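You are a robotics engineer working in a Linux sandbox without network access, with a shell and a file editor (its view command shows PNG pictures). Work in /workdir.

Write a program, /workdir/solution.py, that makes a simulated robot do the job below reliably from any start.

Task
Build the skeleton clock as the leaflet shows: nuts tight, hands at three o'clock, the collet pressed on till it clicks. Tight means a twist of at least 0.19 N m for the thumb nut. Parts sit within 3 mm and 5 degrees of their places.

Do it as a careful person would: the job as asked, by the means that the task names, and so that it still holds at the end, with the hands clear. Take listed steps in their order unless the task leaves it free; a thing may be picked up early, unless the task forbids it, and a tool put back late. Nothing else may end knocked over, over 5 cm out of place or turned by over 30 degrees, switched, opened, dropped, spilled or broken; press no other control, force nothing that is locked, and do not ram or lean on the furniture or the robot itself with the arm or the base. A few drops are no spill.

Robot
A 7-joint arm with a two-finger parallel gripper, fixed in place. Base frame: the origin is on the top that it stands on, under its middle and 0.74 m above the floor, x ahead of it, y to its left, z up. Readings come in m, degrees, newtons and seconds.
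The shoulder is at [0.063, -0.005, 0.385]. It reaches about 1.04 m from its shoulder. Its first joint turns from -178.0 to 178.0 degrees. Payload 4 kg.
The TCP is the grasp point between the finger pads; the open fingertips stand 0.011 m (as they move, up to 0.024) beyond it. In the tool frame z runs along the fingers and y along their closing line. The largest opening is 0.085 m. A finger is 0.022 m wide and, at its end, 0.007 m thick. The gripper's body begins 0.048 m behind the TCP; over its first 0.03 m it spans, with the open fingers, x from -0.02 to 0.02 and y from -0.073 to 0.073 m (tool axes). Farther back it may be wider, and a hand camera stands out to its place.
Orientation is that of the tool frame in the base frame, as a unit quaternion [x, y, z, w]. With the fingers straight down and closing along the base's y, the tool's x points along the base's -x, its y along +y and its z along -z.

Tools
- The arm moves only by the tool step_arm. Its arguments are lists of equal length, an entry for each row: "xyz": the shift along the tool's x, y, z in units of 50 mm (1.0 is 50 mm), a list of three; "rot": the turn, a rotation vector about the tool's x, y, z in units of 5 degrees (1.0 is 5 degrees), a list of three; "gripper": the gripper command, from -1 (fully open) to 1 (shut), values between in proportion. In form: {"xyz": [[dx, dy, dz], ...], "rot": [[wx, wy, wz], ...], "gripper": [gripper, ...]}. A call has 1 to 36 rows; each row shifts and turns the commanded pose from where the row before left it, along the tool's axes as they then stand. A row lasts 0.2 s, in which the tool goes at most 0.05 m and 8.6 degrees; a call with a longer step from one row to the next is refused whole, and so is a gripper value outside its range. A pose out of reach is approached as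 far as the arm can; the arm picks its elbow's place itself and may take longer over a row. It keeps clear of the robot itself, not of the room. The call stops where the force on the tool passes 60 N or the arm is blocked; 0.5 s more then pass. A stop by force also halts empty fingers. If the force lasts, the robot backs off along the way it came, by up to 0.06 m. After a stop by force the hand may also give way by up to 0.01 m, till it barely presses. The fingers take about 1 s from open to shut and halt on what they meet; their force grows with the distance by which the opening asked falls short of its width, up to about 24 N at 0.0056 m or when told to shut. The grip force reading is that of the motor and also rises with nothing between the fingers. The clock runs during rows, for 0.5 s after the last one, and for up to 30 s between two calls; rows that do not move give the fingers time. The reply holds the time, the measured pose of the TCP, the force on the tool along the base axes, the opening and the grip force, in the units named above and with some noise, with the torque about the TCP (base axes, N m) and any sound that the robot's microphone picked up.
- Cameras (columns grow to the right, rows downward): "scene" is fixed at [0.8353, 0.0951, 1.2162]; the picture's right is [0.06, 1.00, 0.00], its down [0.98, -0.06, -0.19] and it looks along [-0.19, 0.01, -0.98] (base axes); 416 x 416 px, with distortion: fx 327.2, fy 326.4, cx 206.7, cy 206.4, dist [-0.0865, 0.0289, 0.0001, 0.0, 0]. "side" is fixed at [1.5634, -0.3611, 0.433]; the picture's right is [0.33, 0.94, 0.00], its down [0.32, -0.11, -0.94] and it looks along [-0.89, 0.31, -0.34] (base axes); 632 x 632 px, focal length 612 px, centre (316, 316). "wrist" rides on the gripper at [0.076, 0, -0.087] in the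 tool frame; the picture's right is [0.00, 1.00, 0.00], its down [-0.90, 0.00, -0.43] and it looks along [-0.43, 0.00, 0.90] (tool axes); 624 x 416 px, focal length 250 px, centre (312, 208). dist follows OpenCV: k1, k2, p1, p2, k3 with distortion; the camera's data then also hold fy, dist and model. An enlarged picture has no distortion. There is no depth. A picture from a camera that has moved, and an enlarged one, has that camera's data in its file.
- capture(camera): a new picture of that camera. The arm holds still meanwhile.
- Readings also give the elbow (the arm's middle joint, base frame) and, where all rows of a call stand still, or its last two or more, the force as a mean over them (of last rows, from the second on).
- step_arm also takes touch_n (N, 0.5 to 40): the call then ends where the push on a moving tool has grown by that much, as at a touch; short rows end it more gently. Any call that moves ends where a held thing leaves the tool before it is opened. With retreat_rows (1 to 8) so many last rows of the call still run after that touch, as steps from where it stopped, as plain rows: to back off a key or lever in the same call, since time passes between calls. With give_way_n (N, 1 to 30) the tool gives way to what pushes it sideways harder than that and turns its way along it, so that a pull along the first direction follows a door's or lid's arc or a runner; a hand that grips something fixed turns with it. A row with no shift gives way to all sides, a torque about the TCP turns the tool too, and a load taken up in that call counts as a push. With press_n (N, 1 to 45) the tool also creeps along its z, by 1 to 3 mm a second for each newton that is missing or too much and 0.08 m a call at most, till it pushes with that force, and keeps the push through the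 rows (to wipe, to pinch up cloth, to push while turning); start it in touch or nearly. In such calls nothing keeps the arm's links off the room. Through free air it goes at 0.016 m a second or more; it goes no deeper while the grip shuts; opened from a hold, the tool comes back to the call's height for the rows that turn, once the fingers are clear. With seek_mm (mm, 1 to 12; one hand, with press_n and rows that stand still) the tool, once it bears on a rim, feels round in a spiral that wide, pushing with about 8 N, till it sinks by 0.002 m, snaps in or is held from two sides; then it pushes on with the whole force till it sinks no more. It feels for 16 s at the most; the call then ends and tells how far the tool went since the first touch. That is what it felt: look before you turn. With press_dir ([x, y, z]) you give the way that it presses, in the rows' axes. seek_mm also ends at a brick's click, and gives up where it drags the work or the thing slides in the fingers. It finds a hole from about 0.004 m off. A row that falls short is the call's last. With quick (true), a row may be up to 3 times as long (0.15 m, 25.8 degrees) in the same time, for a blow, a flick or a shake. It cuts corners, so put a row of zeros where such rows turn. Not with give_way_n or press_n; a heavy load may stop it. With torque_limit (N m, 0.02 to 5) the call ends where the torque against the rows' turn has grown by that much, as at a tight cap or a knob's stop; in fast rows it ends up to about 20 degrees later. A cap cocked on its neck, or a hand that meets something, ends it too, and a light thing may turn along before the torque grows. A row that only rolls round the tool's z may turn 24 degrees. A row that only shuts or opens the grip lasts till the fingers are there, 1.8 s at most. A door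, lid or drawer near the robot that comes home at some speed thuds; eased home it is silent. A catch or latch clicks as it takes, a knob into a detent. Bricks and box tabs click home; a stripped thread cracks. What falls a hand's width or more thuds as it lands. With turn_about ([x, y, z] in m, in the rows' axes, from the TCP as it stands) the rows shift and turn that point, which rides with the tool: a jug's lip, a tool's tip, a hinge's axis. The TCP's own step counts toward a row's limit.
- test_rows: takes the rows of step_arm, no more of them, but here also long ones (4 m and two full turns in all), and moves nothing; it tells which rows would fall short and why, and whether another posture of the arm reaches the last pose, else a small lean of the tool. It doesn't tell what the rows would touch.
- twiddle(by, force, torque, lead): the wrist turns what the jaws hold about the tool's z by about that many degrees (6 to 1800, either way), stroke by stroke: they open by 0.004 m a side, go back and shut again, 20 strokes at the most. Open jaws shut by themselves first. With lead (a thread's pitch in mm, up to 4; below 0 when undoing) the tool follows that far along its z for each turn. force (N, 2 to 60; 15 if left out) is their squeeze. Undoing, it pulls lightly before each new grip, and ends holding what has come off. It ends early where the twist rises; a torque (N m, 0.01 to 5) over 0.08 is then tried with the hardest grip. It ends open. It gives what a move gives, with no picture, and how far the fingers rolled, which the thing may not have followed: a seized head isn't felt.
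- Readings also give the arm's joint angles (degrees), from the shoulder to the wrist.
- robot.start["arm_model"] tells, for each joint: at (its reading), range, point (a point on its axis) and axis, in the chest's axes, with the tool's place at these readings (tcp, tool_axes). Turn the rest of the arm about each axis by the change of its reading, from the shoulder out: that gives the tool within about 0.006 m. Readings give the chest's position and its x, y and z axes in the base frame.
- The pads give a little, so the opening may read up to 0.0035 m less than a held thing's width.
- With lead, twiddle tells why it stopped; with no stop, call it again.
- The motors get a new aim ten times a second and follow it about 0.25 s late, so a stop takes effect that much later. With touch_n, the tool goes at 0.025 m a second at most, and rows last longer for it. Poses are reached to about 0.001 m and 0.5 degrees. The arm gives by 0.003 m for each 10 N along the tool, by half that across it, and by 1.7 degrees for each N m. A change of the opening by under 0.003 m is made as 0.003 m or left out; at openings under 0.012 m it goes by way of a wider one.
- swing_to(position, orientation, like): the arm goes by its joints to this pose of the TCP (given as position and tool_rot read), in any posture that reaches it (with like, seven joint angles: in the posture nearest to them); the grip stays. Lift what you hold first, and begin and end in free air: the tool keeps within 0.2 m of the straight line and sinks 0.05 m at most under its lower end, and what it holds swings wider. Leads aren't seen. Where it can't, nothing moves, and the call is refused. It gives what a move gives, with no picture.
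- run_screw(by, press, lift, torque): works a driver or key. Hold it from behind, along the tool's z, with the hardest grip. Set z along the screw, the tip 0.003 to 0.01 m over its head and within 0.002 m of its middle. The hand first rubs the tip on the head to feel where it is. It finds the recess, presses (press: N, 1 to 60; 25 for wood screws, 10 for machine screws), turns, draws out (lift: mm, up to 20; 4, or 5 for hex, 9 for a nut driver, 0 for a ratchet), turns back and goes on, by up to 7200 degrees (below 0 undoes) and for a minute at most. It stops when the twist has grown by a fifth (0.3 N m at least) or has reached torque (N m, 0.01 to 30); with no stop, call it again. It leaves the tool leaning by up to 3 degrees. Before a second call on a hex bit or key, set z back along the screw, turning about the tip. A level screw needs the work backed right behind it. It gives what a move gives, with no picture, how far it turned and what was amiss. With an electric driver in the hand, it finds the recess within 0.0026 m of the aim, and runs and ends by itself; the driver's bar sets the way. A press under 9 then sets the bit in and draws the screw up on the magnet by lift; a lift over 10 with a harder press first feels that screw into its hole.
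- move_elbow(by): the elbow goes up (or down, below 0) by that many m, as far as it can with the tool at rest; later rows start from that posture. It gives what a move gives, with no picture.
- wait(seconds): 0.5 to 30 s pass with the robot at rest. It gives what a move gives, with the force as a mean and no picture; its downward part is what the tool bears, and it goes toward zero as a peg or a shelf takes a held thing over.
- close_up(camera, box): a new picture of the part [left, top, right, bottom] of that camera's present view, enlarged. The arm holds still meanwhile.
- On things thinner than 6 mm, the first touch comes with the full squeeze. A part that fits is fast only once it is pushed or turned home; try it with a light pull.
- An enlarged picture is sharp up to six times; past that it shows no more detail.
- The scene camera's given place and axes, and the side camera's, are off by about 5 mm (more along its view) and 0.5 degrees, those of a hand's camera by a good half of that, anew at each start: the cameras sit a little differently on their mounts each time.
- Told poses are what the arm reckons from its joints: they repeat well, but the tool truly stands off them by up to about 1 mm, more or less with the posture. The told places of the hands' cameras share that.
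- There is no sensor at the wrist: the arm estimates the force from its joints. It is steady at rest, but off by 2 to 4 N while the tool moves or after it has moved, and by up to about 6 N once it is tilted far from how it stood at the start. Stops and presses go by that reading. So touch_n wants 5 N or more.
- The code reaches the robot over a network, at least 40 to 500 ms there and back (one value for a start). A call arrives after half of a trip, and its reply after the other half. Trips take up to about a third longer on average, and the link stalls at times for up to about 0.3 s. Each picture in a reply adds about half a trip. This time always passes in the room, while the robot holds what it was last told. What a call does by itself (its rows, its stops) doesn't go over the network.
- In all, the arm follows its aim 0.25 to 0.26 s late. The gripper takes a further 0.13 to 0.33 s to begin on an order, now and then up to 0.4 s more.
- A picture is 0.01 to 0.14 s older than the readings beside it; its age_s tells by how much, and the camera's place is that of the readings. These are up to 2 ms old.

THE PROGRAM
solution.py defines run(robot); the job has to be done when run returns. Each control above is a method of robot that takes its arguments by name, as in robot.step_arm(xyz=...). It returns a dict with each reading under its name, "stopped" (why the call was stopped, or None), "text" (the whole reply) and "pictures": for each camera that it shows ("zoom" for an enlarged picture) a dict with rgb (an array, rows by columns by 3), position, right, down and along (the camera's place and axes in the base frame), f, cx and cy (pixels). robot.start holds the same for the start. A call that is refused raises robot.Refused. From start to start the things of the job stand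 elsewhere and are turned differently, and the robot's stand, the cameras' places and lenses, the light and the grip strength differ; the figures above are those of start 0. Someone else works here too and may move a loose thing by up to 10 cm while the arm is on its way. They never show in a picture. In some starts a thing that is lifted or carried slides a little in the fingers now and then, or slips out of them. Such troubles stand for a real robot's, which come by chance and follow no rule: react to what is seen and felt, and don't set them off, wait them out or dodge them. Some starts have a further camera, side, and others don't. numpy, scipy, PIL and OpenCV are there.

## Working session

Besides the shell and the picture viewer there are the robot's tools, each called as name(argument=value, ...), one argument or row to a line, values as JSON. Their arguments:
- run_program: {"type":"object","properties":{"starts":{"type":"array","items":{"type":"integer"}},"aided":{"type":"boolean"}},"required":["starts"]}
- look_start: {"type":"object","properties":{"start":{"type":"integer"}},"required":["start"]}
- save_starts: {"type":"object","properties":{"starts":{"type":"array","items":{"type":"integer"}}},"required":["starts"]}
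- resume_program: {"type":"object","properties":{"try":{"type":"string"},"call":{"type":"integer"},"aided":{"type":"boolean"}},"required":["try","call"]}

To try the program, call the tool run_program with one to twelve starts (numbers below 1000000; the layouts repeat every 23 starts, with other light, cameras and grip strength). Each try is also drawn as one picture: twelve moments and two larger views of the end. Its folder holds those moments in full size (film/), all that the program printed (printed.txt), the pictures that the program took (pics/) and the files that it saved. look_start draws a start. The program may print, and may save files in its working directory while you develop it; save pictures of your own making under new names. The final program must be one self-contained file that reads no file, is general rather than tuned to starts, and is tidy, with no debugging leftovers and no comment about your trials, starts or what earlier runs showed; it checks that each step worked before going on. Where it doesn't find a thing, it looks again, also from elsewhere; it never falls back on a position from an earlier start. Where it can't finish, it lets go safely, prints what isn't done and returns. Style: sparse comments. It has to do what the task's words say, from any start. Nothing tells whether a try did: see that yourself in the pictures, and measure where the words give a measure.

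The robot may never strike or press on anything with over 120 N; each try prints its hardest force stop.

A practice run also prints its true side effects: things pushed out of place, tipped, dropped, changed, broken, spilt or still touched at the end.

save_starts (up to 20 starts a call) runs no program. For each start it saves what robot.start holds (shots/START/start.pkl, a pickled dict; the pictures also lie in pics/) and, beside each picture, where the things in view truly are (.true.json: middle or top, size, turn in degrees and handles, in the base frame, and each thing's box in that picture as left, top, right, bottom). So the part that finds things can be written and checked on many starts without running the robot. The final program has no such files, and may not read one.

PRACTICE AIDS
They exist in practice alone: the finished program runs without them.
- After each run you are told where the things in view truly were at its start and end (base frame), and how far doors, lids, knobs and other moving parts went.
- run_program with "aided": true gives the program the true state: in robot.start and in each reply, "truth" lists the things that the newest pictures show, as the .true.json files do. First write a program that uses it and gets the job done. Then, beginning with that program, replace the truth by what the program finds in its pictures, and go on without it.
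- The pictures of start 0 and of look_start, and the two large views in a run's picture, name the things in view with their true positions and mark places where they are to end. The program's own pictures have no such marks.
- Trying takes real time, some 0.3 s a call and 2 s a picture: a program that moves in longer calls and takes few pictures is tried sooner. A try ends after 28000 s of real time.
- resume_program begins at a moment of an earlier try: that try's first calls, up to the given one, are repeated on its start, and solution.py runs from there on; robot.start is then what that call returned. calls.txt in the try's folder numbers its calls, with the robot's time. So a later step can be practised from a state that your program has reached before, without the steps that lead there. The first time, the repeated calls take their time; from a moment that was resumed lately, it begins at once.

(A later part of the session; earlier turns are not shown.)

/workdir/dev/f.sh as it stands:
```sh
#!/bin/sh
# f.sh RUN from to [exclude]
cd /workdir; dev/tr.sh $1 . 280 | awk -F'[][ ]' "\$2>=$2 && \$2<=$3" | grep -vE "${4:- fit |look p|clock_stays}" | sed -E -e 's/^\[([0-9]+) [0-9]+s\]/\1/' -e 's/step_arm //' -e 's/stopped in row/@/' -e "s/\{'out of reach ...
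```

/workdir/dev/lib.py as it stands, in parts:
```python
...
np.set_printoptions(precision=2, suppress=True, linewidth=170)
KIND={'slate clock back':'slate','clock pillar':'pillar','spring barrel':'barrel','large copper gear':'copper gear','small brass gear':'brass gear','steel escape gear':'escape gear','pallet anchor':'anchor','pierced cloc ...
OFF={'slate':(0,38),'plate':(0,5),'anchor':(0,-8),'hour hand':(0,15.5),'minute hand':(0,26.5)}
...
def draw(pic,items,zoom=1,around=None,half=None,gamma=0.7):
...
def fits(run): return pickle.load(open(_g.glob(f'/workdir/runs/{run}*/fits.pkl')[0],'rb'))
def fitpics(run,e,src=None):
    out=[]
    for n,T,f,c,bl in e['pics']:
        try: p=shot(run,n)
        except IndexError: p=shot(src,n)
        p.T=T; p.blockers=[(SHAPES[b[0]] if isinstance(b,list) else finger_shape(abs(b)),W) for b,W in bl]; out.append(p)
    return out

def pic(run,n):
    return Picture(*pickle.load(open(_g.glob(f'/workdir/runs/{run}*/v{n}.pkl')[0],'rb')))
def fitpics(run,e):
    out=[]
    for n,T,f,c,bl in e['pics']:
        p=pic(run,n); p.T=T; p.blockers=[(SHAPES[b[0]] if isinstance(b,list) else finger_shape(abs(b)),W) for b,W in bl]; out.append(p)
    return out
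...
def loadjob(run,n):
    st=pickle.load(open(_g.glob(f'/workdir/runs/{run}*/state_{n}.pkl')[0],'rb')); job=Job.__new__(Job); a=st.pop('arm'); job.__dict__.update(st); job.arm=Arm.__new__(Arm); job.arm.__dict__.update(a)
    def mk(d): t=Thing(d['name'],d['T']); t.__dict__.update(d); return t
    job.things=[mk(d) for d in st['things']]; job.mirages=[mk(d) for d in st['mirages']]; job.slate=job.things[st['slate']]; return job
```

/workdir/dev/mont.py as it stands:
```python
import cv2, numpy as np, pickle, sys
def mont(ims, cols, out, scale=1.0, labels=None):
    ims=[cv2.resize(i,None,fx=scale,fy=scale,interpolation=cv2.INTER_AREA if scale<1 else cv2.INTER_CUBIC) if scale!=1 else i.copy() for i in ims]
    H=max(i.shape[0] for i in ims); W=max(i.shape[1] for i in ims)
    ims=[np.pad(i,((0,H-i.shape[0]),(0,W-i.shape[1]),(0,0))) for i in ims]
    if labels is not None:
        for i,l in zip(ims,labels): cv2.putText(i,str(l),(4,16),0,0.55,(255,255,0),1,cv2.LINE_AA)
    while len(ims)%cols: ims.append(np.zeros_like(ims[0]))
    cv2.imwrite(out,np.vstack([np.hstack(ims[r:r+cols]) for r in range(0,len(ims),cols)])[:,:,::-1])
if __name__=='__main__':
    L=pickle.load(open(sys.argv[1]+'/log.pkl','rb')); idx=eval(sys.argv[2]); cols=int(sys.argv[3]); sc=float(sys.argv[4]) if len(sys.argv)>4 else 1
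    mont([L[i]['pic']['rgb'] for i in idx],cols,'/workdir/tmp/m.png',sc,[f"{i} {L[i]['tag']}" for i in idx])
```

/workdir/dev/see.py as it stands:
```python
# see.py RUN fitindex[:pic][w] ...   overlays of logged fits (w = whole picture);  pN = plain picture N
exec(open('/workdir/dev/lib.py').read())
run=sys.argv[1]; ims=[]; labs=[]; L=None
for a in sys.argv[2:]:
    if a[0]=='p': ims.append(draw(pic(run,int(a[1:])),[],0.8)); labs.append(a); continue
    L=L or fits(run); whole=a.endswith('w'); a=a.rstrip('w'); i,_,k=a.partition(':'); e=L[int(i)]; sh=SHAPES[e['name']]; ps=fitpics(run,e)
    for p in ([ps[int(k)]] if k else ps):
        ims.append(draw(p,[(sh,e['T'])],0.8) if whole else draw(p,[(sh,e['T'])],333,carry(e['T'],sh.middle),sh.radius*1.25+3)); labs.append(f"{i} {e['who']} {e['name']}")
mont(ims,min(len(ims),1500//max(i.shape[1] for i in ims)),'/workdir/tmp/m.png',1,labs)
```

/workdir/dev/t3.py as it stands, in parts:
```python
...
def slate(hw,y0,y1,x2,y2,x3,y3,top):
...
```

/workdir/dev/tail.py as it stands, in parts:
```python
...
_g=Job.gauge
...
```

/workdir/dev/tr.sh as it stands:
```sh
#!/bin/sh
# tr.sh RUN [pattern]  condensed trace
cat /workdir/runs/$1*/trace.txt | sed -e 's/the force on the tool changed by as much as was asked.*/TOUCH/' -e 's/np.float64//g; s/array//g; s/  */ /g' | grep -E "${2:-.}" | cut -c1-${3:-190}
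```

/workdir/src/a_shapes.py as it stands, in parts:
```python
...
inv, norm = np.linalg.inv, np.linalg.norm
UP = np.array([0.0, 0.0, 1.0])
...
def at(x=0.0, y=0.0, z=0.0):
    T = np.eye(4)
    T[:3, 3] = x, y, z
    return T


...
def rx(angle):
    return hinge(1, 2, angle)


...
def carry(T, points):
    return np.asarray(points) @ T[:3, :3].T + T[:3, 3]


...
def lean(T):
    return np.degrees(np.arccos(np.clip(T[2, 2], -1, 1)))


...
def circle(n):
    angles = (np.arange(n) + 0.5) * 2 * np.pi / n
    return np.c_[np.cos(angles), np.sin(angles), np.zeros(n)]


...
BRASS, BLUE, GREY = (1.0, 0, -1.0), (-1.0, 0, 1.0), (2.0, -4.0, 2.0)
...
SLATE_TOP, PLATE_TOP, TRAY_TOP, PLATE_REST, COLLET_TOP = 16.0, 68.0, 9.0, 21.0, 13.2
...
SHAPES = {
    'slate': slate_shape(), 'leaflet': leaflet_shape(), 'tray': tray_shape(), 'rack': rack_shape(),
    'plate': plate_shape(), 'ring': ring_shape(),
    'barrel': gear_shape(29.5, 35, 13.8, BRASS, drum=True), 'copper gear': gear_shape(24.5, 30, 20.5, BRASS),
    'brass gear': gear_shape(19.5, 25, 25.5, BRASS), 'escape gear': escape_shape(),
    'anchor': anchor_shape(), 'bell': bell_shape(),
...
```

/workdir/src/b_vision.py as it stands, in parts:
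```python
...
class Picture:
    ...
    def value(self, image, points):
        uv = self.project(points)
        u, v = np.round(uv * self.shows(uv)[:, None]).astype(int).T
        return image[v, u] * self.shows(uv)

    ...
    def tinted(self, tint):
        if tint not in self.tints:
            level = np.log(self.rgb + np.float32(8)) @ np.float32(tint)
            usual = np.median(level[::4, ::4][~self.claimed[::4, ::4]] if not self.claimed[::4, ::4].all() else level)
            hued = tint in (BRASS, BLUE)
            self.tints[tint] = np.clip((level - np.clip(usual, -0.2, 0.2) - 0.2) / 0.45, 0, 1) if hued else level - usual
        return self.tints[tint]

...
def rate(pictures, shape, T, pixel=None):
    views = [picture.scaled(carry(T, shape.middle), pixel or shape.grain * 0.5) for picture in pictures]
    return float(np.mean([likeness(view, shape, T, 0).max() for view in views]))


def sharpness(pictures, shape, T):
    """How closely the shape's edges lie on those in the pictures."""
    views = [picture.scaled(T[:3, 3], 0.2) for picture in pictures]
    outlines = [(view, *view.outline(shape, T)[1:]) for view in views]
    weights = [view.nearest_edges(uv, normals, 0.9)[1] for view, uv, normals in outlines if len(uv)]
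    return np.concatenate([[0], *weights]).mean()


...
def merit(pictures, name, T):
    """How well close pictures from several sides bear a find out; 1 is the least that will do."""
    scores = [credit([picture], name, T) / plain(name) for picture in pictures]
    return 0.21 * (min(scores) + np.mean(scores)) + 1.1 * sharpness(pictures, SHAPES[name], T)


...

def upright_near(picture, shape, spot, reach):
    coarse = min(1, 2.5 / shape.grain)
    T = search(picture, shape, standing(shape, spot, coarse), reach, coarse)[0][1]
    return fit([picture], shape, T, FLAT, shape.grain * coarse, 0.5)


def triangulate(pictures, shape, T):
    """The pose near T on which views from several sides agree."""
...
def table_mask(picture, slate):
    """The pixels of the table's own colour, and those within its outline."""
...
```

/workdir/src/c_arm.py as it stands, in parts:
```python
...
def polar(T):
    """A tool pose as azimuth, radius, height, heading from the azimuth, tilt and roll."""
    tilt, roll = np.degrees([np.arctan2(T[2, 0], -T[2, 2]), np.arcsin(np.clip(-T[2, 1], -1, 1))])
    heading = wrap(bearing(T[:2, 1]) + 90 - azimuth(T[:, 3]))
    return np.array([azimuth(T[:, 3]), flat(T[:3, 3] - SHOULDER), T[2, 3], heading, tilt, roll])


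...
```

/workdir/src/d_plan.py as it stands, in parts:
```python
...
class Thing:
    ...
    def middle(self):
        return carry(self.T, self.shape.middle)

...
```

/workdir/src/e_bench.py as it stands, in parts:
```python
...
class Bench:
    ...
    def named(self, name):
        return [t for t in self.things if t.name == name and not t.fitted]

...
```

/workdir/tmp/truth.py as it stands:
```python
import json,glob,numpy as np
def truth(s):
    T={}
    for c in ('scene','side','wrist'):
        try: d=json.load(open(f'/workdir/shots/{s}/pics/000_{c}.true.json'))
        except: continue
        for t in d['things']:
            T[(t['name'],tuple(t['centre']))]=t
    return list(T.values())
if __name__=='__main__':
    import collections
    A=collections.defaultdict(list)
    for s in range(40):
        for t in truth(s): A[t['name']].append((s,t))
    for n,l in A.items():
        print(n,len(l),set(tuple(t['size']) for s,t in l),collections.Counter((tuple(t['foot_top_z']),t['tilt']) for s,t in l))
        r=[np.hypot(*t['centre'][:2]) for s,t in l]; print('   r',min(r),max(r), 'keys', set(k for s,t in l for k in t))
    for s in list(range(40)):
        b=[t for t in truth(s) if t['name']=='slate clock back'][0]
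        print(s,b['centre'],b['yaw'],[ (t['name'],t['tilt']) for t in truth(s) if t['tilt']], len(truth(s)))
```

```bash
cd /workdir && bash dev/f.sh 029_start27 403 458 'fit (fallen|upright|attempt)|look p|clock_st' 200
```

```text
403 fit confirm minute hand #621 [490.4 -31.4 88.1] yaw -140.8 lean 0.3 moved [ 0.4 -0.6 0.2] 1.0 score 1.05
403 fit confirm minute hand #622 [490.7 -31.5 88. ] yaw -141.4 lean 0.3 moved [0.7 1.4 0.1] 1.4 score 1.05
403 fit confirm minute hand #623 [489.6 -31.9 94.9] yaw -141.4 lean 0.1 moved [-0.4 1. -0. ] 1.4 score 0.94
403 confirm minute hand OK [-1.3 -0.9 0.2] yaw -1.1 lean 0.3
403 STEP collet cpu 238
404 move_elbow 0 {'by': 0.2} [502.2 -25.4 146.4] F [ 0.3 -0.5 -0.3] w 20.4 [ 15 51 23 86 -9 64 -148] OOR 'row 1'}
405 21 [ 506.2 -316.3 110. ] F [ 2.5 -1.7 1.6] w 60.3 [-40 52 -8 84 9 44 -46] 
407 10 [ 348.2 -364.4 108.8] F [ 0.9 -1.6 0.5] w 60.3 [-58 45 -10 103 13 33 -34] 
408 fit triangulate collet #642 [ 432.9 -356.1 -0.6] yaw 0.0 lean 5.1 moved [-0.3 -0.4 0.2] 5.1 score 1.01 0.91
408 fit triangulate collet #643 [ 433.1 -355.7 -1.1] yaw 0.0 lean 0.0 moved [ 0.2 0.4 -0.5] 0.0 score 0.96 0.91
408 fit triangulate collet #644 [ 437. -349.8 3.4] yaw 2.8 lean 87.6 moved [ 0.6 0.4 -1.8] 2.0 score 0.83 0.87
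408 fit triangulate collet #645 [ 430.5 -353.7 4.1] yaw -6.5 lean 48.4 moved [ 0.3 -0. 0.8] 3.1 score 0.89 0.62
408 fit triangulate collet #646 [ 429.8 -360.2 8.7] yaw 4.6 lean 89.1 moved [-0.5 -0.2 1.8] 1.9 score 0.77 0.79
408 fit triangulate collet #647 [ 432.8 -356.2 -0.4] yaw 0.9 lean 6.7 moved [ 0.6 -0.1 0.9] 2.0 score 1.03 0.91
408 fit triangulate collet #648 [ 433.1 -355.7 -1.1] yaw 0.9 lean 0.0 moved [ 0.3 0.5 -0.6] 0.0 score 0.94 0.92
408 fit triangulate collet #649 [ 430.4 -353.6 4. ] yaw -2.5 lean 49.5 moved [0.3 0. 0.7] 3.3 score 0.88 0.64
408 fit triangulate collet #650 [ 437. -349.9 3.3] yaw 3.3 lean 87.4 moved [ 0.7 0.2 -1.2] 2.0 score 0.81 0.87
408 identified 2s collet [ 433.1 -355.7 -1.1] lean 0 0.93 2
408 grasp 1.2s cost 5.0 [-43.6 515.5 25.7 -15. 0. -0. ] -> [ -4.4 431.3 125.1 1. 0. 0.1] hold at [-0. -0. -4.5] 
409 9 [ 432.7 -354.8 62. ] F [ 1.8 -1.1 0.4] w 33.7 [-51 55 -12 92 16 35 -28] 
410 fit triangulate collet #651 [ 433.6 -355.2 -0.7] yaw 0.0 lean 5.4 moved [0.6 0.2 0.2] 5.4 score 0.90 0.92 0.94
410 fit triangulate collet #652 [ 433.2 -355.5 -0.5] yaw 0.0 lean 0.0 moved [-0.4 -0.3 0.2] 0.0 score 0.97 0.92 0.88
410 grasp 1.3s cost 4.9 [-43.6 515.4 26.4 -15. 0. -0. ] -> [ -4.4 431.3 125.1 1.1 0. 0.1] hold at [ 0. -0. -4.5] 
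411 3 [ 433. -354. 44.] F [ 0.8 -1. 1.2] w 20.4 [-50 57 -11 92 16 33 -28] 
412 3 [ 433. -354. 43.1] F [ 0.5 -0.9 0.6] w 20.4 [-50 57 -11 92 16 33 -28] 
413 3 [ 433. -355.2 44. ] F [ 1.5 -0.9 -0.6] w 20.4 [-50 57 -10 92 17 33 -28] 
414 3 [ 432.5 -354.1 42.5] F [ 1. -1. -0.2] w 20.4 [-50 57 -10 92 17 32 -28] 
415 5 T [ 432.7 -355.4 26.3] F [ 0. -0.7 1.6] w 20.4 [-50 59 -10 92 17 31 -28] 
416 3 [ 433. -355.1 26.7] F [-0.5 -0.1 1.9] w 20.4 [-50 59 -10 91 16 32 -28] 
417 3 [ 432.9 -355. 26.6] F [-0.6 0. 1.8] w 20.4 [-50 59 -10 91 16 32 -28] 
418 3 [ 433.1 -354.1 26.3] F [ 0. -0.3 0.8] w 20.4 [-49 59 -10 92 17 31 -29] 
419 1 [ 433. -354.2 26.2] F [ 0. -1.9 1. ] w 14.1 [-50 59 -10 92 17 30 -28] 
420 3 [ 432.9 -353.7 48.4] F [0.3 0. 1.3] w 14.1 [-50 56 -11 92 16 33 -28] 
421 17 [490.5 -32.6 156.2] F [ 1.3 -0.4 1.2] w 14.1 [-22 40 -26 108 26 38 -23] 
422 fit gauge collet #653 [490.6 -33.7 129.2] yaw 55.1 lean 0.0 moved [-0.2 -0.2 0.1] 0.2 score 0.46
422 fit gauge collet #654 [491. -34. 124.1] yaw 55.1 lean 3.8 moved [ 1.1 -0.4 0.9] 4.3 score 0.87
422 fit gauge collet #655 [490. -33.8 124.4] yaw 55.1 lean 9.6 moved [ 0.5 -0.3 1.1] 2.5 score 0.84
422 fit gauge collet #656 [491.2 -34. 124.1] yaw 55.1 lean 2.1 moved [ 0.9 -0.5 1. ] 2.0 score 0.87
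422 gauged collet [0.6 0.4 5. ] [-0.1 -3.7 -0. ] 0.87 SLID 
423 6 [487.9 -32.1 145.2] F [-0.4 -0.7 0.8] w 14.1 [-21 39 -23 112 29 30 -26] 
424 fit gauge collet #657 [490.6 -33.4 113.4] yaw 55.1 lean 2.5 moved [0.1 0. 0.1] 2.7 score 0.83
424 fit gauge collet #658 [490.3 -33.4 113.2] yaw 55.1 lean 0.1 moved [ 0.8 -0. -0.1] 7.8 score 0.79
424 fit gauge collet #659 [492.1 -33.8 116. ] yaw 55.1 lean 6.4 moved [ 1.6 -0.3 0.8] 6.6 score 0.94
424 fit gauge collet #660 [491.4 -33.6 115.5] yaw 55.1 lean 1.8 moved [ 1.4 -0.2 0.2] 6.0 score 0.89
424 gauged collet [-0.2 -0. -0.2] [0. 2.7 0. ] 0.83 
425 3 [488.9 -31.5 141.7] F [0.4 0.4 1. ] w 14.1 [-21 41 -24 110 28 34 -24] 
426 3 [488.9 -31.5 141.8] F [0.4 0.4 1.1] w 14.1 [-21 41 -24 110 28 34 -24] 
427 5 T [488.7 -32.1 133.9] F [ 0. -1.8 1.1] w 14.1 [-21 42 -23 110 28 33 -24] @ 4: TOUCH
428 3 T [489. -32.2 133.9] F [ 0.4 -1.8 0.6] w 14.1 [-21 42 -23 110 28 33 -24] @ 2: TOUCH
429 4 {'press_n': 8, 'seek_mm': 4, 'press_dir': [-0.019865227360144667, 0.004575675986193049, 0.9997921963744262]} [483.8 -33.5 132.3] F [ 1.3 -1.2 0.1] w 13.7 [-20 41 -22 110 28 33 -25] @ 4: it sank 
430 3 T [483.8 -33.6 132.2] F [ 0. -1.2 5. ] w 13.7 [-20 41 -22 111 28 33 -25] 
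430 release at [ 5.4 -1.7 101.1]
431 1 [483.6 -33.7 132.1] F [ 1. -1.6 -0.2] w 20.4 [-20 41 -22 110 28 33 -25] 
432 5 [483.5 -33.1 161.6] F [-1.2 -0.6 -1.3] w 20.4 [-21 38 -24 110 25 37 -23] 
433 6 [484.8 -34.4 143.3] F [-0.3 0.9 0.2] w 0.0 [-20 40 -23 109 26 36 -23] 
434 3 [484.8 -34.4 143.4] F [-0.4 1. 0.1] w 0.0 [-20 40 -23 109 26 36 -23] 
435 3 [484.7 -34.2 144.3] F [0. 1.2 0.1] w 0.0 [-21 40 -23 109 26 36 -23] 
436 10 T [484.6 -33.8 132.2] F [-1.1 0.7 5.1] w 0.0 [-20 42 -22 110 27 34 -24] 
437 9 {'press_n': 16} [484.5 -33.8 132. ] F [-4.4 0.7 17. ] w 0.0 [-20 42 -22 110 27 34 -24] 
438 9 {'press_n': 26} [484.6 -33.8 131.9] F [-6.8 0.9 25.8] w 0.0 [-20 42 -22 110 27 33 -24] 
439 9 {'press_n': 36} [484.7 -33.9 131.8] F [-9.8 0.8 36.1] w 0.0 [-20 42 -22 110 27 33 -24] 
440 5 [484.7 -34. 145.9] F [ 0.2 -0.1 1.4] w 40.0 [-21 40 -23 109 25 36 -22] 
441 fit confirm collet #661 [485.1 -35.4 100.5] yaw 54.4 lean 0.7 moved [ 0.2 -0.2 -0. ] 0.1 score -0.04
441 fit confirm collet #662 [490.4 -32.7 98.2] yaw 54.4 lean 0.2 moved [ 0.4 0.3 -0. ] 0.2 score -0.05
441 fit confirm collet #663 [489.8 -33.1 105.3] yaw 54.4 lean 0.1 moved [-0.2 -0.2 0. ] 0.1 score -0.12
441 confirm collet NOT [ 5.3 -1.3 2.3] yaw -165.9 lean 0.8
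441 STEP collet cpu 244
442 10 [ 461.4 -149.3 204.6] F [ 0.5 -1.1 1.4] w 40.0 [-39 34 -27 106 21 45 -6] 
444 16 [498.4 -21.8 204. ] F [-0.2 0.5 -0.2] w 40.0 [ -8 32 -7 105 6 43 -74] 
446 15 [435.5 -45.1 191.1] F [-0.8 -0.9 2.9] w 40.0 [-21 24 -17 130 31 14 -31] 
448 15 [491. -84.6 204.9] F [ 0.2 0.5 -1.5] w 40.0 [-41 41 -47 103 38 52 35] 
450 move_elbow 0 {'by': 0.2} [491. -84.6 204.6] F [ 1.1 -1.3 0.1] w 40.0 [-23 33 -17 104 14 44 57] OOR 'row 1'}
451 16 [486.4 48.8 204.9] F [-0.7 -0.3 1.3] w 40.0 [ 6 31 0 106 -1 43 -13] 
453 8 [508.5 -54.8 207.8] F [-0.2 0.4 1.4] w 40.0 [-7 40 1 89 -1 63 1] 
454 seating [ 3. -0.9 -5.1] [ 1.4 -0.7 0.6] drift [-5.2 2.2]
454 fit review minute hand #690 [490.7 -32.1 87.8] yaw -140.3 lean 0.3 moved [ 0.2 -0.8 -0.2] 0.5 score 1.10 1.16 1.20 1.15 1.09 1.05
455 8 [ 462.5 -117.4 210.5] F [-0.6 1.9 -0.1] w 59.9 [-16 29 0 108 0 43 12] 
456 fit refresh leaflet #691 [394.7 206.2 0. ] yaw 32.9 lean 0.0 moved [-7.6 13. 0. ] 0.5 score 0.00
457 10 [470.2 41.2 207.6] F [0.8 0.1 0.5] w 59.9 [ 6 29 0 109 0 42 -12] 
458 fit triangulate nut #710 [481.1 -45.6 107.8] yaw -0.1 lean 5.3 moved [0.7 0.7 0.9] 5.3 score 0.21 0.14
458 fit triangulate nut #711 [481.6 -45.9 108.5] yaw -0.1 lean 0.0 moved [ 0.6 -0.3 0.7] 0.0 score 0.23 0.13
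458 fit triangulate nut #712 [481.8 -46. 122.6] yaw -37.4 lean 180.0 moved [ 0.2 -0.1 0. ] 0.0 score 0.21 0.15
458 fit triangulate collet #713 [481.9 -44.7 96.2] yaw -0.0 lean 0.7 moved [-0.3 0.2 -0.4] 0.7 score 0.25 0.02
458 fit triangulate collet #714 [481.9 -44.8 96. ] yaw -0.0 lean 0.0 moved [-0.1 -0.1 -0.2] 0.0 score 0.27 0.01
458 fit triangulate collet #715 [486.3 -43.5 102.4] yaw -1.9 lean 36.8 moved [ 0.2 -0.1 0.1] 0.9 score 0.13 0.05
458 fit triangulate collet #716 [477.1 -41.3 104.1] yaw 9.6 lean 93.8 moved [-0.7 -1.1 -0.5] 5.8 score 0.14 -0.10
458 fit triangulate collet #717 [490.3 -47.9 102.9] yaw 1.8 lean 46.3 moved [ 1.3 -0.7 1.5] 8.4 score 0.00 0.11
458 fit triangulate collet #718 [485.8 -18.4 87.7] yaw -9.7 lean 72.4 moved [-0.2 -0.2 -0.6] 5.6 score 0.37 0.23
458 SETBACK the collet is not where it was
```

```bash
cd /workdir && python3 dev/see.py 029_start27 654 657 659 p441 p456 p470 && grep -n "seek_mm" runs/029_start27/trace.txt | cut -c1-420 | tail -2; cat tmp/c7.py | head -30
```

```text
1187:[399 1064s]     step_arm 4 {'press_n': 8, 'seek_mm': 4, 'press_dir': [-0.3425650174706639, -0.00704626775817483, 0.9394676997725915]} [491.8 -29.8 117.4] F [-0.3  1.   0.3] w 14.1 [  36   70   69   90  -49   78 -115] stopped in row 4: it sank and bears again, or is held from two sides; the commanded pose is now the measured one {'the tool went since the first touch': [-0.0002, 0.0029, -0.0193], 'stopped in row 4
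1266:[429 1120s]     step_arm 4 {'press_n': 8, 'seek_mm': 4, 'press_dir': [-0.019865227360144667, 0.004575675986193049, 0.9997921963744262]} [483.8 -33.5 132.3] F [ 1.3 -1.2  0.1] w 13.7 [-20  41 -22 110  28  33 -25] stopped in row 4: it sank and bears again, or is held from two sides; the commanded pose is now the measured one {'the tool went since the first touch': [-0.0052, -0.0012, -0.0015], 'stopped in row 4': '
exec(open('/workdir/dev/lib.py').read())
def show(job,thing,step):
    t=time.time()
    try: g=job.choose_grasp(thing,step); G=g.goal@inv(g.held); print(thing.name,'%.1fs cost %.1f'%(time.time()-t,g.cost),polar(g.tool).round(),'%.0f'%sidelong(g.tool),'->',polar(G).round(),'%.0f'%sidelong(G),'lean %.0f'%lean(g.goal),carry(g.held,g.hold.point)-(0,0,fingertip(g.hold.width)),g.hold.width,g.aside); return g
    except Setback as e: print(e,'%.1fs'%(time.time()-t))
st=lambda n:next(s for s in STEPS if s.name==n)
job=loadjob('027_start24',175); L=fits('027_start24'); e=[e for e in L if e['name']=='escape gear' and e['who']=='triangulate' and len(e['pics'])==3][0]
th=Thing('escape gear',e['T'],0.3); job.things=[t for t in job.things if t.name!='escape gear']+[th]; show(job,th,st('escape gear'))
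job=loadjob('027_start24',366); th=job.named('collet')[0]; th.T=L[761]["T"]@at(z=0.3); g=show(job,th,st('collet'))
for _ in range(3):
    if g and g.aside: th.T=g.goal; g=show(job,th,st('collet'))
job=loadjob('027_start36',82); th=job.named('pillar')[0]; th.T=fits('027_start36')[338]['T']; print(th.T[:3,3],lean(th.T)); show(job,th,STEPS[3])
job=loadjob('027_start36',145); job.bumps=[]; th=job.named('pillar')[0]; th.T=fits('027_start36')[674]['T']; g=show(job,th,STEPS[3])
for _ in range(3):
    if g and g.aside: th.T=g.goal; g=show(job,th,STEPS[3])
job=loadjob('027_start24',366); th=job.named('nut')[0]; th.T=at(500,-400,11.7)@rx(180); g=show(job,th,st('nut'))
for _ in range(3):
    if g and g.aside: th.T=g.goal; g=show(job,th,st('nut'))
```

View /workdir/tmp/m.png

```text
read_image /workdir/tmp/m.png failed: ret.returncode=1, ret.stderr=b'convert: the picture is 954x5724 pixels; each side may be at most 4096\n'
```

```bash
cd /workdir && cat dev/see.py; cat > tmp/v1.py <<'EOF'
exec(open('/workdir/dev/lib.py').read())
R='029_start27'; L=fits(R); ims=[]
for i in (654,657,659):
    p=fitpics(R,L[i])[0]; ims.append(draw(p,[(SHAPES['collet'],L[i]['T'])],300,L[657]['T'][:3,3]+(0,0,7+11*(i==654)),22))
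p=fitpics(R,L[657])[0]; ims.append(draw(p,[],300,L[657]['T'][:3,3]+(0,0,7),22))
for n in (441,456,457,470):
    p=pic(R,n); ims.append(draw(p,[],300,np.array([490,-32,95]),60 if n<470 else 130))
mont(ims,4,'/workdir/tmp/m.png',1,['']*8)
EOF
python3 tmp/v1.py
```

```text
# see.py RUN fitindex[:pic][w] ...   overlays of logged fits (w = whole picture);  pN = plain picture N
exec(open('/workdir/dev/lib.py').read())
run=sys.argv[1]; ims=[]; labs=[]; L=None
for a in sys.argv[2:]:
    if a[0]=='p': ims.append(draw(pic(run,int(a[1:])),[],0.8)); labs.append(a); continue
    L=L or fits(run); whole=a.endswith('w'); a=a.rstrip('w'); i,_,k=a.partition(':'); e=L[int(i)]; sh=SHAPES[e['name']]; ps=fitpics(run,e)
    for p in ([ps[int(k)]] if k else ps):
        ims.append(draw(p,[(sh,e['T'])],0.8) if whole else draw(p,[(sh,e['T'])],333,carry(e['T'],sh.middle),sh.radius*1.25+3)); labs.append(f"{i} {e['who']} {e['name']}")
mont(ims,min(len(ims),1500//max(i.shape[1] for i in ims)),'/workdir/tmp/m.png',1,labs)Traceback (most recent call last):
  File "/workdir/tmp/v1.py", line 7, in <module>
    p=pic(R,n); ims.append(draw(p,[],300,np.array([490,-32,95]),60 if n<470 else 130))
  File "<string>", line 45, in pic
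IndexError: list index out of range
```

View /workdir/tmp/m.png

```text
read_image /workdir/tmp/m.png failed: ret.returncode=1, ret.stderr=b'convert: the picture is 954x5724 pixels; each side may be at most 4096\n'
```

```bash
cd /workdir && grep -h "look p\|overview p" runs/029_start27/trace.txt | awk '{print $4}' | tr '\n' ' ' | cut -c400-700; sed -i 's/for n in (441,456,457,470)/for n in (441,456,458,470)/' tmp/v1.py; python3 tmp/v1.py
```

```text
319 p321 p330 p332 p334 p341 p343 p351 p353 p355 p357 p365 p367 p375 p378 p380 p391 p393 p403 p406 p408 p410 p422 p424 p441 p443 p445 p447 p449 p452 p454 p456 p458 p460 p470 p472 p474 p476 p478 p480 p483 p485 p487 p489 p495 p498 p509 p511 p513 p515 p517 p519 p521 p523 p525 p528 p530 p532 p534 p537 p5
```

View /workdir/tmp/m.png

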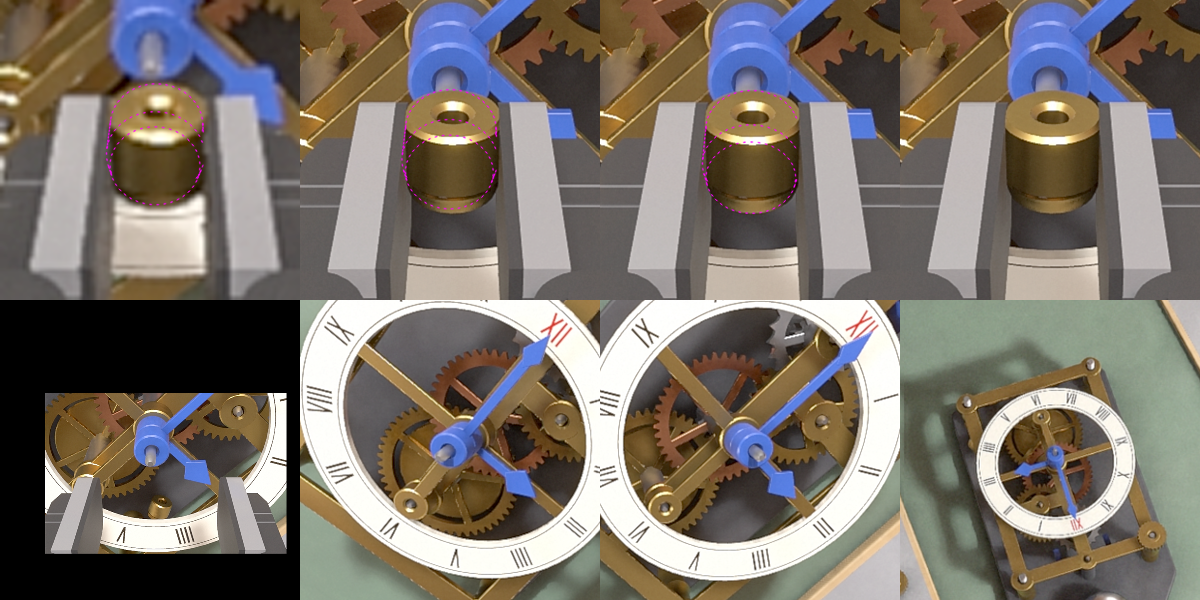

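```bash
cd /workdir && cat > tmp/v1.py <<'EOF'
exec(open('/workdir/dev/lib.py').read())
ims=[];labs=[]
sh=SHAPES['collet']
for R in ['029_start%d'%s for s in (27,8,9,20,22,6)]+['028_start70','028_start59']:
    L=fits(R); e=[e for e in L if e['name']=='collet' and e['who']=='triangulate' and len(e['pics'])==3][0]; ps=fitpics(R,e)
    T=triangulate(ps,sh,e['T']); F=triangulate(ps,sh,T@at(z=COLLET_TOP)@rx(180))
    for X in (T,F):
        out=[]
        for p in ps:
            ray=p.T[:3,3]-X[:3,3]; facing=ray@X[:3,2]/norm(ray)
            face = np.concatenate([r * circle(6 * r + 1) for r in range(5)]) + (COLLET_TOP - 0.5) * (facing > 0) * UP
            light = p.value(p.rgb[..., 0], carry(X, face)); out.append('%.2f:%.2f'%(facing,np.percentile(light,3)/np.median(light)))
        print(R[-2:],'lean %.0f'%lean(X),'merit %.2f'%merit(ps,'collet',X),'rate %.2f sharp %.2f'%(rate(ps,sh,X),sharpness(ps,sh,X)),out)
    ims+=[draw(p,[],160,carry(T,sh.middle),13) for p in ps]
mont(ims,9,'/workdir/tmp/m.png',1,['']*len(ims))
EOF
python3 tmp/v1.py
```

```text
27 lean 11 merit 1.05 rate 0.93 sharp 0.41 ['0.81:0.78', '0.93:0.71', '0.85:0.58']
27 lean 180 merit 0.62 rate 0.90 sharp 0.34 ['-0.88:0.69', '-0.87:0.74', '-0.87:0.79']
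t8 lean 0 merit 1.60 rate 1.03 sharp 0.80 ['0.88:0.79', '0.88:0.72', '0.88:0.87']
t8 lean 180 merit 0.88 rate 0.95 sharp 0.55 ['-0.86:0.77', '-0.86:0.75', '-0.87:0.88']
t9 lean 0 merit 1.66 rate 1.16 sharp 0.78 ['0.87:0.78', '0.88:0.67', '0.89:0.86']
t9 lean 180 merit 0.92 rate 1.08 sharp 0.51 ['-0.86:0.78', '-0.87:0.70', '-0.88:0.84']
20 lean 0 merit 1.50 rate 1.08 sharp 0.71 ['0.87:0.79', '0.88:0.76', '0.91:0.80']
20 lean 180 merit 0.84 rate 1.00 sharp 0.49 ['-0.86:0.79', '-0.86:0.74', '-0.90:0.76']
22 lean 0 merit 1.65 rate 1.17 sharp 0.76 ['0.80:0.83', '0.87:0.75', '0.89:0.80']
22 lean 180 merit 0.93 rate 1.08 sharp 0.50 ['-0.79:0.85', '-0.86:0.72', '-0.87:0.76']
t6 lean 0 merit 1.65 rate 1.06 sharp 0.84 ['0.88:0.81', '0.87:0.72', '0.88:0.81']
t6 lean 180 merit 0.88 rate 0.98 sharp 0.53 ['-0.87:0.83', '-0.86:0.72', '-0.87:0.82']
70 lean 180 merit 1.43 rate 1.11 sharp 0.64 ['-0.88:0.22', '-0.87:0.20', '-0.61:0.14']
70 lean 0 merit 0.96 rate 1.06 sharp 0.56 ['0.89:0.23', '0.88:0.21', '0.65:0.16']
59 lean 0 merit 1.46 rate 1.12 sharp 0.63 ['0.89:0.79', '0.88:0.72', '0.89:0.82']
59 lean 180 merit 0.88 rate 1.06 sharp 0.49 ['-0.88:0.79', '-0.86:0.76', '-0.88:0.82']
```

View /workdir/tmp/m.png

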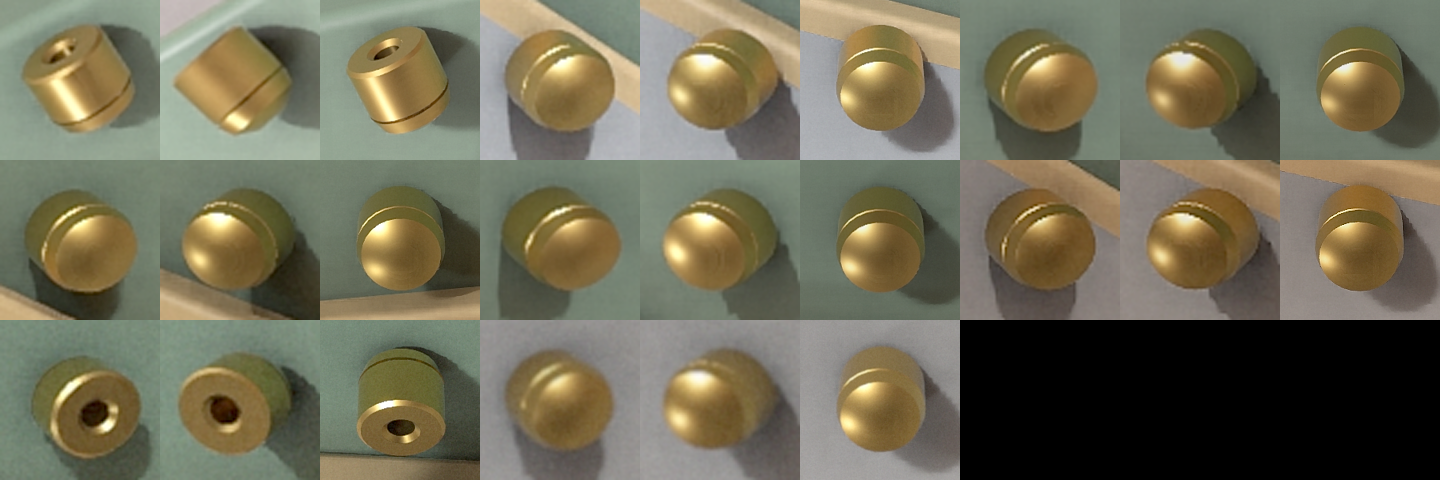

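```bash
cd /workdir && cat > tmp/v1.py <<'EOF'
exec(open('/workdir/dev/lib.py').read())
R='029_start22'; n=min(int(f.split('/v')[-1][:-4]) for f in _g.glob(f'/workdir/runs/{R}/v*.pkl')); p=pic(R,n)
job=loadjob(R,min(int(f.split('_')[-1][:-4]) for f in _g.glob(f'/workdir/runs/{R}/state_*.pkl')))
table,within=table_mask(p,job.slate.T)
a=cv2.resize(p.rgb,(600,600)); b=cv2.resize(np.uint8(np.dstack([table*255,within*255,0*table])),(300,300)); t=p.tinted(GREY); c=cv2.resize(np.uint8(np.clip(128+t*128,0,255))[...,None].repeat(3,2),(300,300))
R='029_start19'; L=fits(R); e=[e for e in L if e['name']=='hour hand' and e['who']=='upright_near'][0]; q=fitpics(R,e)[0]
j=loadjob(R,308); d=draw(q,[(t.shape,t.T) for t in j.things if t.name in('hour hand','tray','leaflet')],600,e['T'][:3,3],70)
cv2.imwrite('/workdir/tmp/m.png',np.hstack([a,np.vstack([b,c]),d])[:,:,::-1]); print(j.named('hour hand')[0].T, polar(j.named('hour hand')[0].T)[:3])
EOF
python3 tmp/v1.py; grep -h "discover" runs/029_start22/trace.txt | head -5 | cut -c1-300
```

```text
[[  0.43   0.9   -0.   853.85]
 [ -0.9    0.43  -0.    58.72]
 [ -0.     0.     1.     0.  ]
 [  0.     0.     0.     1.  ]] [  4.23 796.02   0.  ]
[10 6s] discover 12s  leaflet:1.27 slate:0.88 
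[10 6s] discover 0s   MISSING ['tray', 'tray']
[10 6s] discover 21s  ring:1.24 plate:1.03 
[10 6s] discover 16s  minute hand:1.10 hour hand:1.02 barrel:0.95 pillar:0.99 nut:1.09 pillar:0.97 copper gear:0.93 pillar:0.94 nut:1.04 nut:1.03 anchor:0.90 nut:1.01 brass gear:0.86 pillar:0.84 collet:0.91 
[10 6s] discover 28s fallen escape gear:0.81@677,20 bell:0.73@377,-360 
```

View /workdir/tmp/m.png

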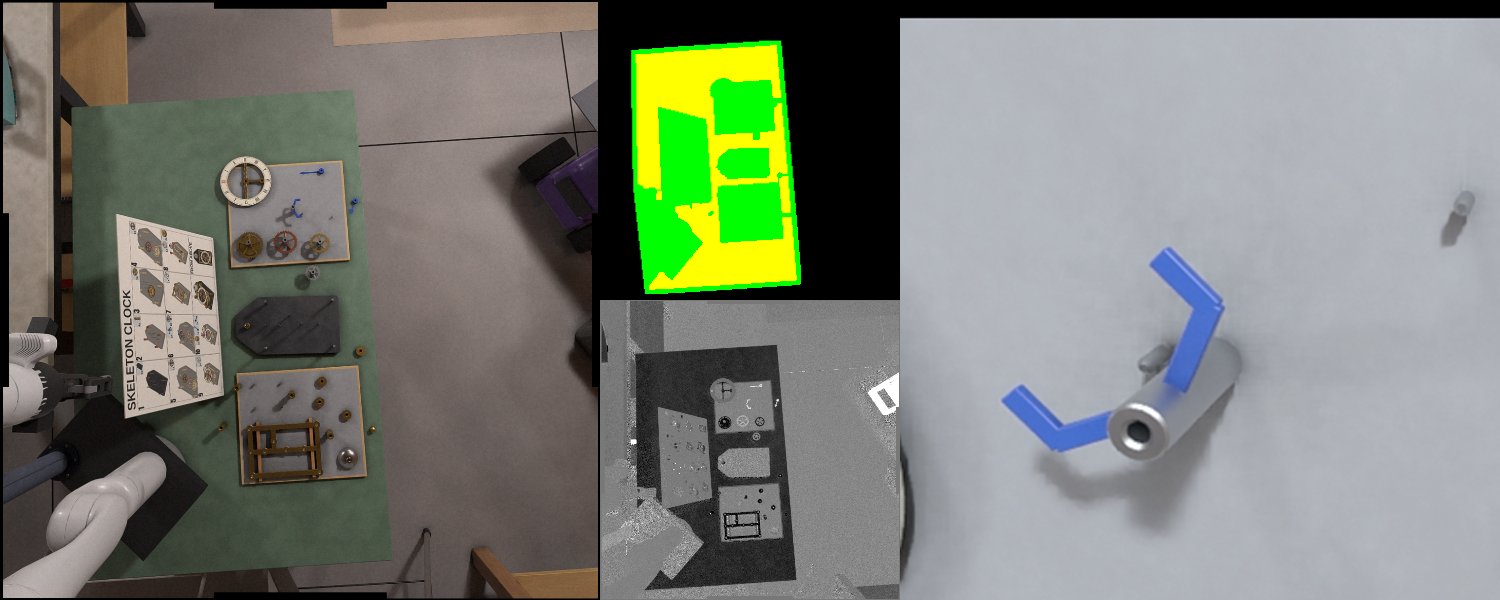

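```bash
cd /workdir && bash dev/f.sh 029_start22 34 42 'look p|fit (fallen|attempt)' 170 | grep -v "^[0-9]* [0-9]" | head -24; cat > tmp/v1.py <<'EOF'
exec(open('/workdir/dev/lib.py').read())
R='029_start19'; L=fits(R); e=[e for e in L if e['name']=='hour hand' and e['who']=='upright_near'][-1]; q=fitpics(R,e)[0]
j=loadjob(R,308); h=j.named('hour hand')[0]; d=draw(q,[(t.shape,t.T) for t in j.things if t.name in('hour hand','tray','leaflet')],600,h.middle,60)
cv2.imwrite('/workdir/tmp/m.png',d[:,:,::-1]); print(h.T[:3,3], [carry(inv(t.T),h.T[:3,3]) for t in j.named('tray')])
EOF
python3 tmp/v1.py
```

```text
34 overview p34
34 discover 0s MISSING ['tray', 'tray']
36 fit refresh plate #266 [ 309.4 -214.7 -0. ] yaw 49.5 lean 0.0 moved [-6.5 -2.6 -0. ] 4.9 score 0.10
36 fit refresh nut #267 [ 471.5 -179.2 -0. ] yaw 0.0 lean 0.0 moved [-0.1 0.1 -0. ] 0.0 score 0.75
36 fit upright_near pillar #268 [ 412.3 -118.8 -0. ] yaw -0.0 lean 0.0 moved [-0.1 0. -0. ] 0.0 score 0.21
36 fit upright_near nut #269 [ 411.6 -119.8 0. ] yaw 0.0 lean 0.0 moved [-1.5 -0.5 0. ] 0.0 score 0.51
36 fit upright_near collet #270 [ 412.2 -119.2 0. ] yaw -0.0 lean 0.0 moved [ 0. -0.3 0. ] 0.0 score 0.68
38 fit triangulate nut #303 [ 407.8 -108.8 -14.8] yaw 0.0 lean 15.6 moved [2.1 2.7 0.8] 15.6 score 0.59 -0.01
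38 fit triangulate nut #304 [ 406.7 -111.9 -1.9] yaw -47.0 lean 164.4 moved [ 0.3 0.4 -0.7] 0.2 score 0.58 -0.01
38 fit triangulate pillar #305 [ 408.2 -109.8 5.7] yaw 5.7 lean 84.7 moved [ 0. 1. -1.9] 2.7 score 0.20 0.08
38 fit triangulate pillar #306 [ 403.1 -156.9 10.1] yaw 0.9 lean 94.0 moved [ 0.3 1.2 -0.6] 0.1 score 0.20 0.09
38 fit triangulate nut #307 [ 409.9 -114.6 -6.3] yaw -0.6 lean 34.7 moved [1.4 0.1 0.4] 6.9 score 0.46 0.01
38 fit triangulate nut #308 [ 402.2 -115.4 4.8] yaw -165.8 lean 145.3 moved [ 0.3 0.3 -0.5] 1.0 score 0.43 0.02
38 fit triangulate nut #309 [ 411.4 -125.1 15.9] yaw 5.0 lean 31.7 moved [-1.2 1.3 1.2] 9.5 score 0.37 0.01
38 fit triangulate nut #310 [ 414.8 -131.4 27.8] yaw 51.6 lean 148.3 moved [-0.1 0.2 -0.1] 0.5 score 0.33 0.05
38 fit triangulate nut #311 [ 405.8 -111.5 -3.9] yaw 130.3 lean 170.3 moved [0.3 0.1 0.6] 11.9 score 0.52 -0.00
38 fit triangulate nut #312 [ 407.7 -109.1 -16.3] yaw -179.6 lean 9.7 moved [0.8 0.2 1.5] 1.2 score 0.57 -0.01
38 fit triangulate nut #313 [ 415.7 -131. 13.3] yaw 4.3 lean 17.0 moved [0.2 0.6 0.6] 3.5 score 0.33 -0.01
38 fit triangulate nut #314 [ 412.2 -128.5 26.6] yaw 111.4 lean 163.0 moved [ 0.1 0.4 -0.3] 2.0 score 0.43 -0.04
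38 fit triangulate nut #315 [ 411.7 -125.3 16.4] yaw 6.1 lean 36.0 moved [-1.6 0.9 0. ] 9.4 score 0.31 0.10
38 fit triangulate nut #316 [ 415.1 -132.8 28.3] yaw 41.7 lean 144.0 moved [-0. -0. 0.5] 1.7 score 0.27 0.08
38 fit triangulate nut #317 [ 409.8 -114.8 -6.3] yaw 0.6 lean 34.2 moved [ 1.3 -0.1 0.3] 6.4 score 0.46 0.00
38 fit triangulate nut #318 [ 402.3 -115.2 4.8] yaw -169.6 lean 145.8 moved [ 0.3 0.3 -0.6] 0.4 score 0.44 0.02
38 fit triangulate nut #319 [ 418.1 -126. 20.8] yaw 2.9 lean 58.8 moved [-0.4 -0.1 -0.8] 2.9 score 0.49 0.22
[853.85  58.72   0.  ] [array([  25.54, -153.22,    0.  ]), array([ 583.88, -165.87,    0.  ])]
```

View /workdir/tmp/m.png

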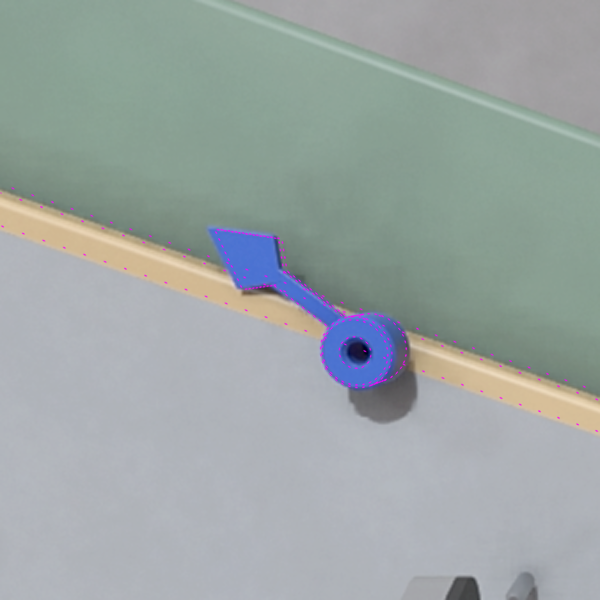

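```bash
cd /workdir && grep -h "seating\|identified" runs/029_start22/trace.txt | head -8 | cut -c1-160; cat > tmp/v1.py <<'EOF'
exec(open('/workdir/dev/lib.py').read())
R='029_start22'; j=loadjob(R,38)
for t in j.things+j.mirages: 
    if t.name in('pillar','nut','slate'): print(t.name,t.middle.round())
ims=[draw(pic(R,n),[(t.shape,t.T) for t in j.things+j.mirages if t.name in('pillar','nut')],1) for n in (36,40)]
cv2.imwrite('/workdir/tmp/m.png',np.hstack(ims)[:,:,::-1])
EOF
ls runs/029_start22/state_* | head -3; sed -i 's/loadjob(R,38)/loadjob(R,min(int(f.split("_")[-1][:-4]) for f in _g.glob(f"runs\/{R}\/state_*.pkl")))/' tmp/v1.py; python3 tmp/v1.py
```

```text
[24 63s] seating [ 1.6 -0.3  4.7] [-0.6 -2.2  5.6] drift [32.5 31.9]
[163 377s] identified 1s pillar [ 407.9 -146.3    0. ] lean 0 1.01 1
[212 477s] identified 3s nut [ 462.6 -282.1    9.1] lean 0 0.98 2
[216 487s] identified 3s nut [ 229.4 -197.8   10.3] lean 69 0.89 2
[236 530s] identified 3s nut [ 462.5 -282.1    8.9] lean 0 0.97 2
[282 627s] identified 1s pillar [330.2 -22.5   0. ] lean 0 0.96 1
[329 720s] identified 3s nut [ 228.6 -198.     8.8] lean 73 0.92 2
[357 781s] identified 2s nut [ 226.2 -201.4   10.6] lean 73 0.90 2
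runs/029_start22/state_182.pkl
runs/029_start22/state_298.pkl
runs/029_start22/state_417.pkl
slate [534. -16.  54.]
nut [ 640. -177.    6.]
nut [ 512. -152.    6.]
nut [ 471. -179.    6.]
nut [ 489. -256.    6.]
pillar [456. -16.  40.]
pillar [ 395. -282.   24.]
pillar [ 447. -206.   24.]
pillar [ 437. -113.   24.]
pillar [260. -32.  24.]
pillar [ 425. -253.   24.]
pillar [ 507. -327.   24.]
pillar [ 317. -293.   24.]
pillar [  55. -203.   24.]
pillar [  22. -200.   24.]
pillar [  28. -371.   24.]
pillar [ 216. -618.   24.]
pillar [471.  67.  40.]
```

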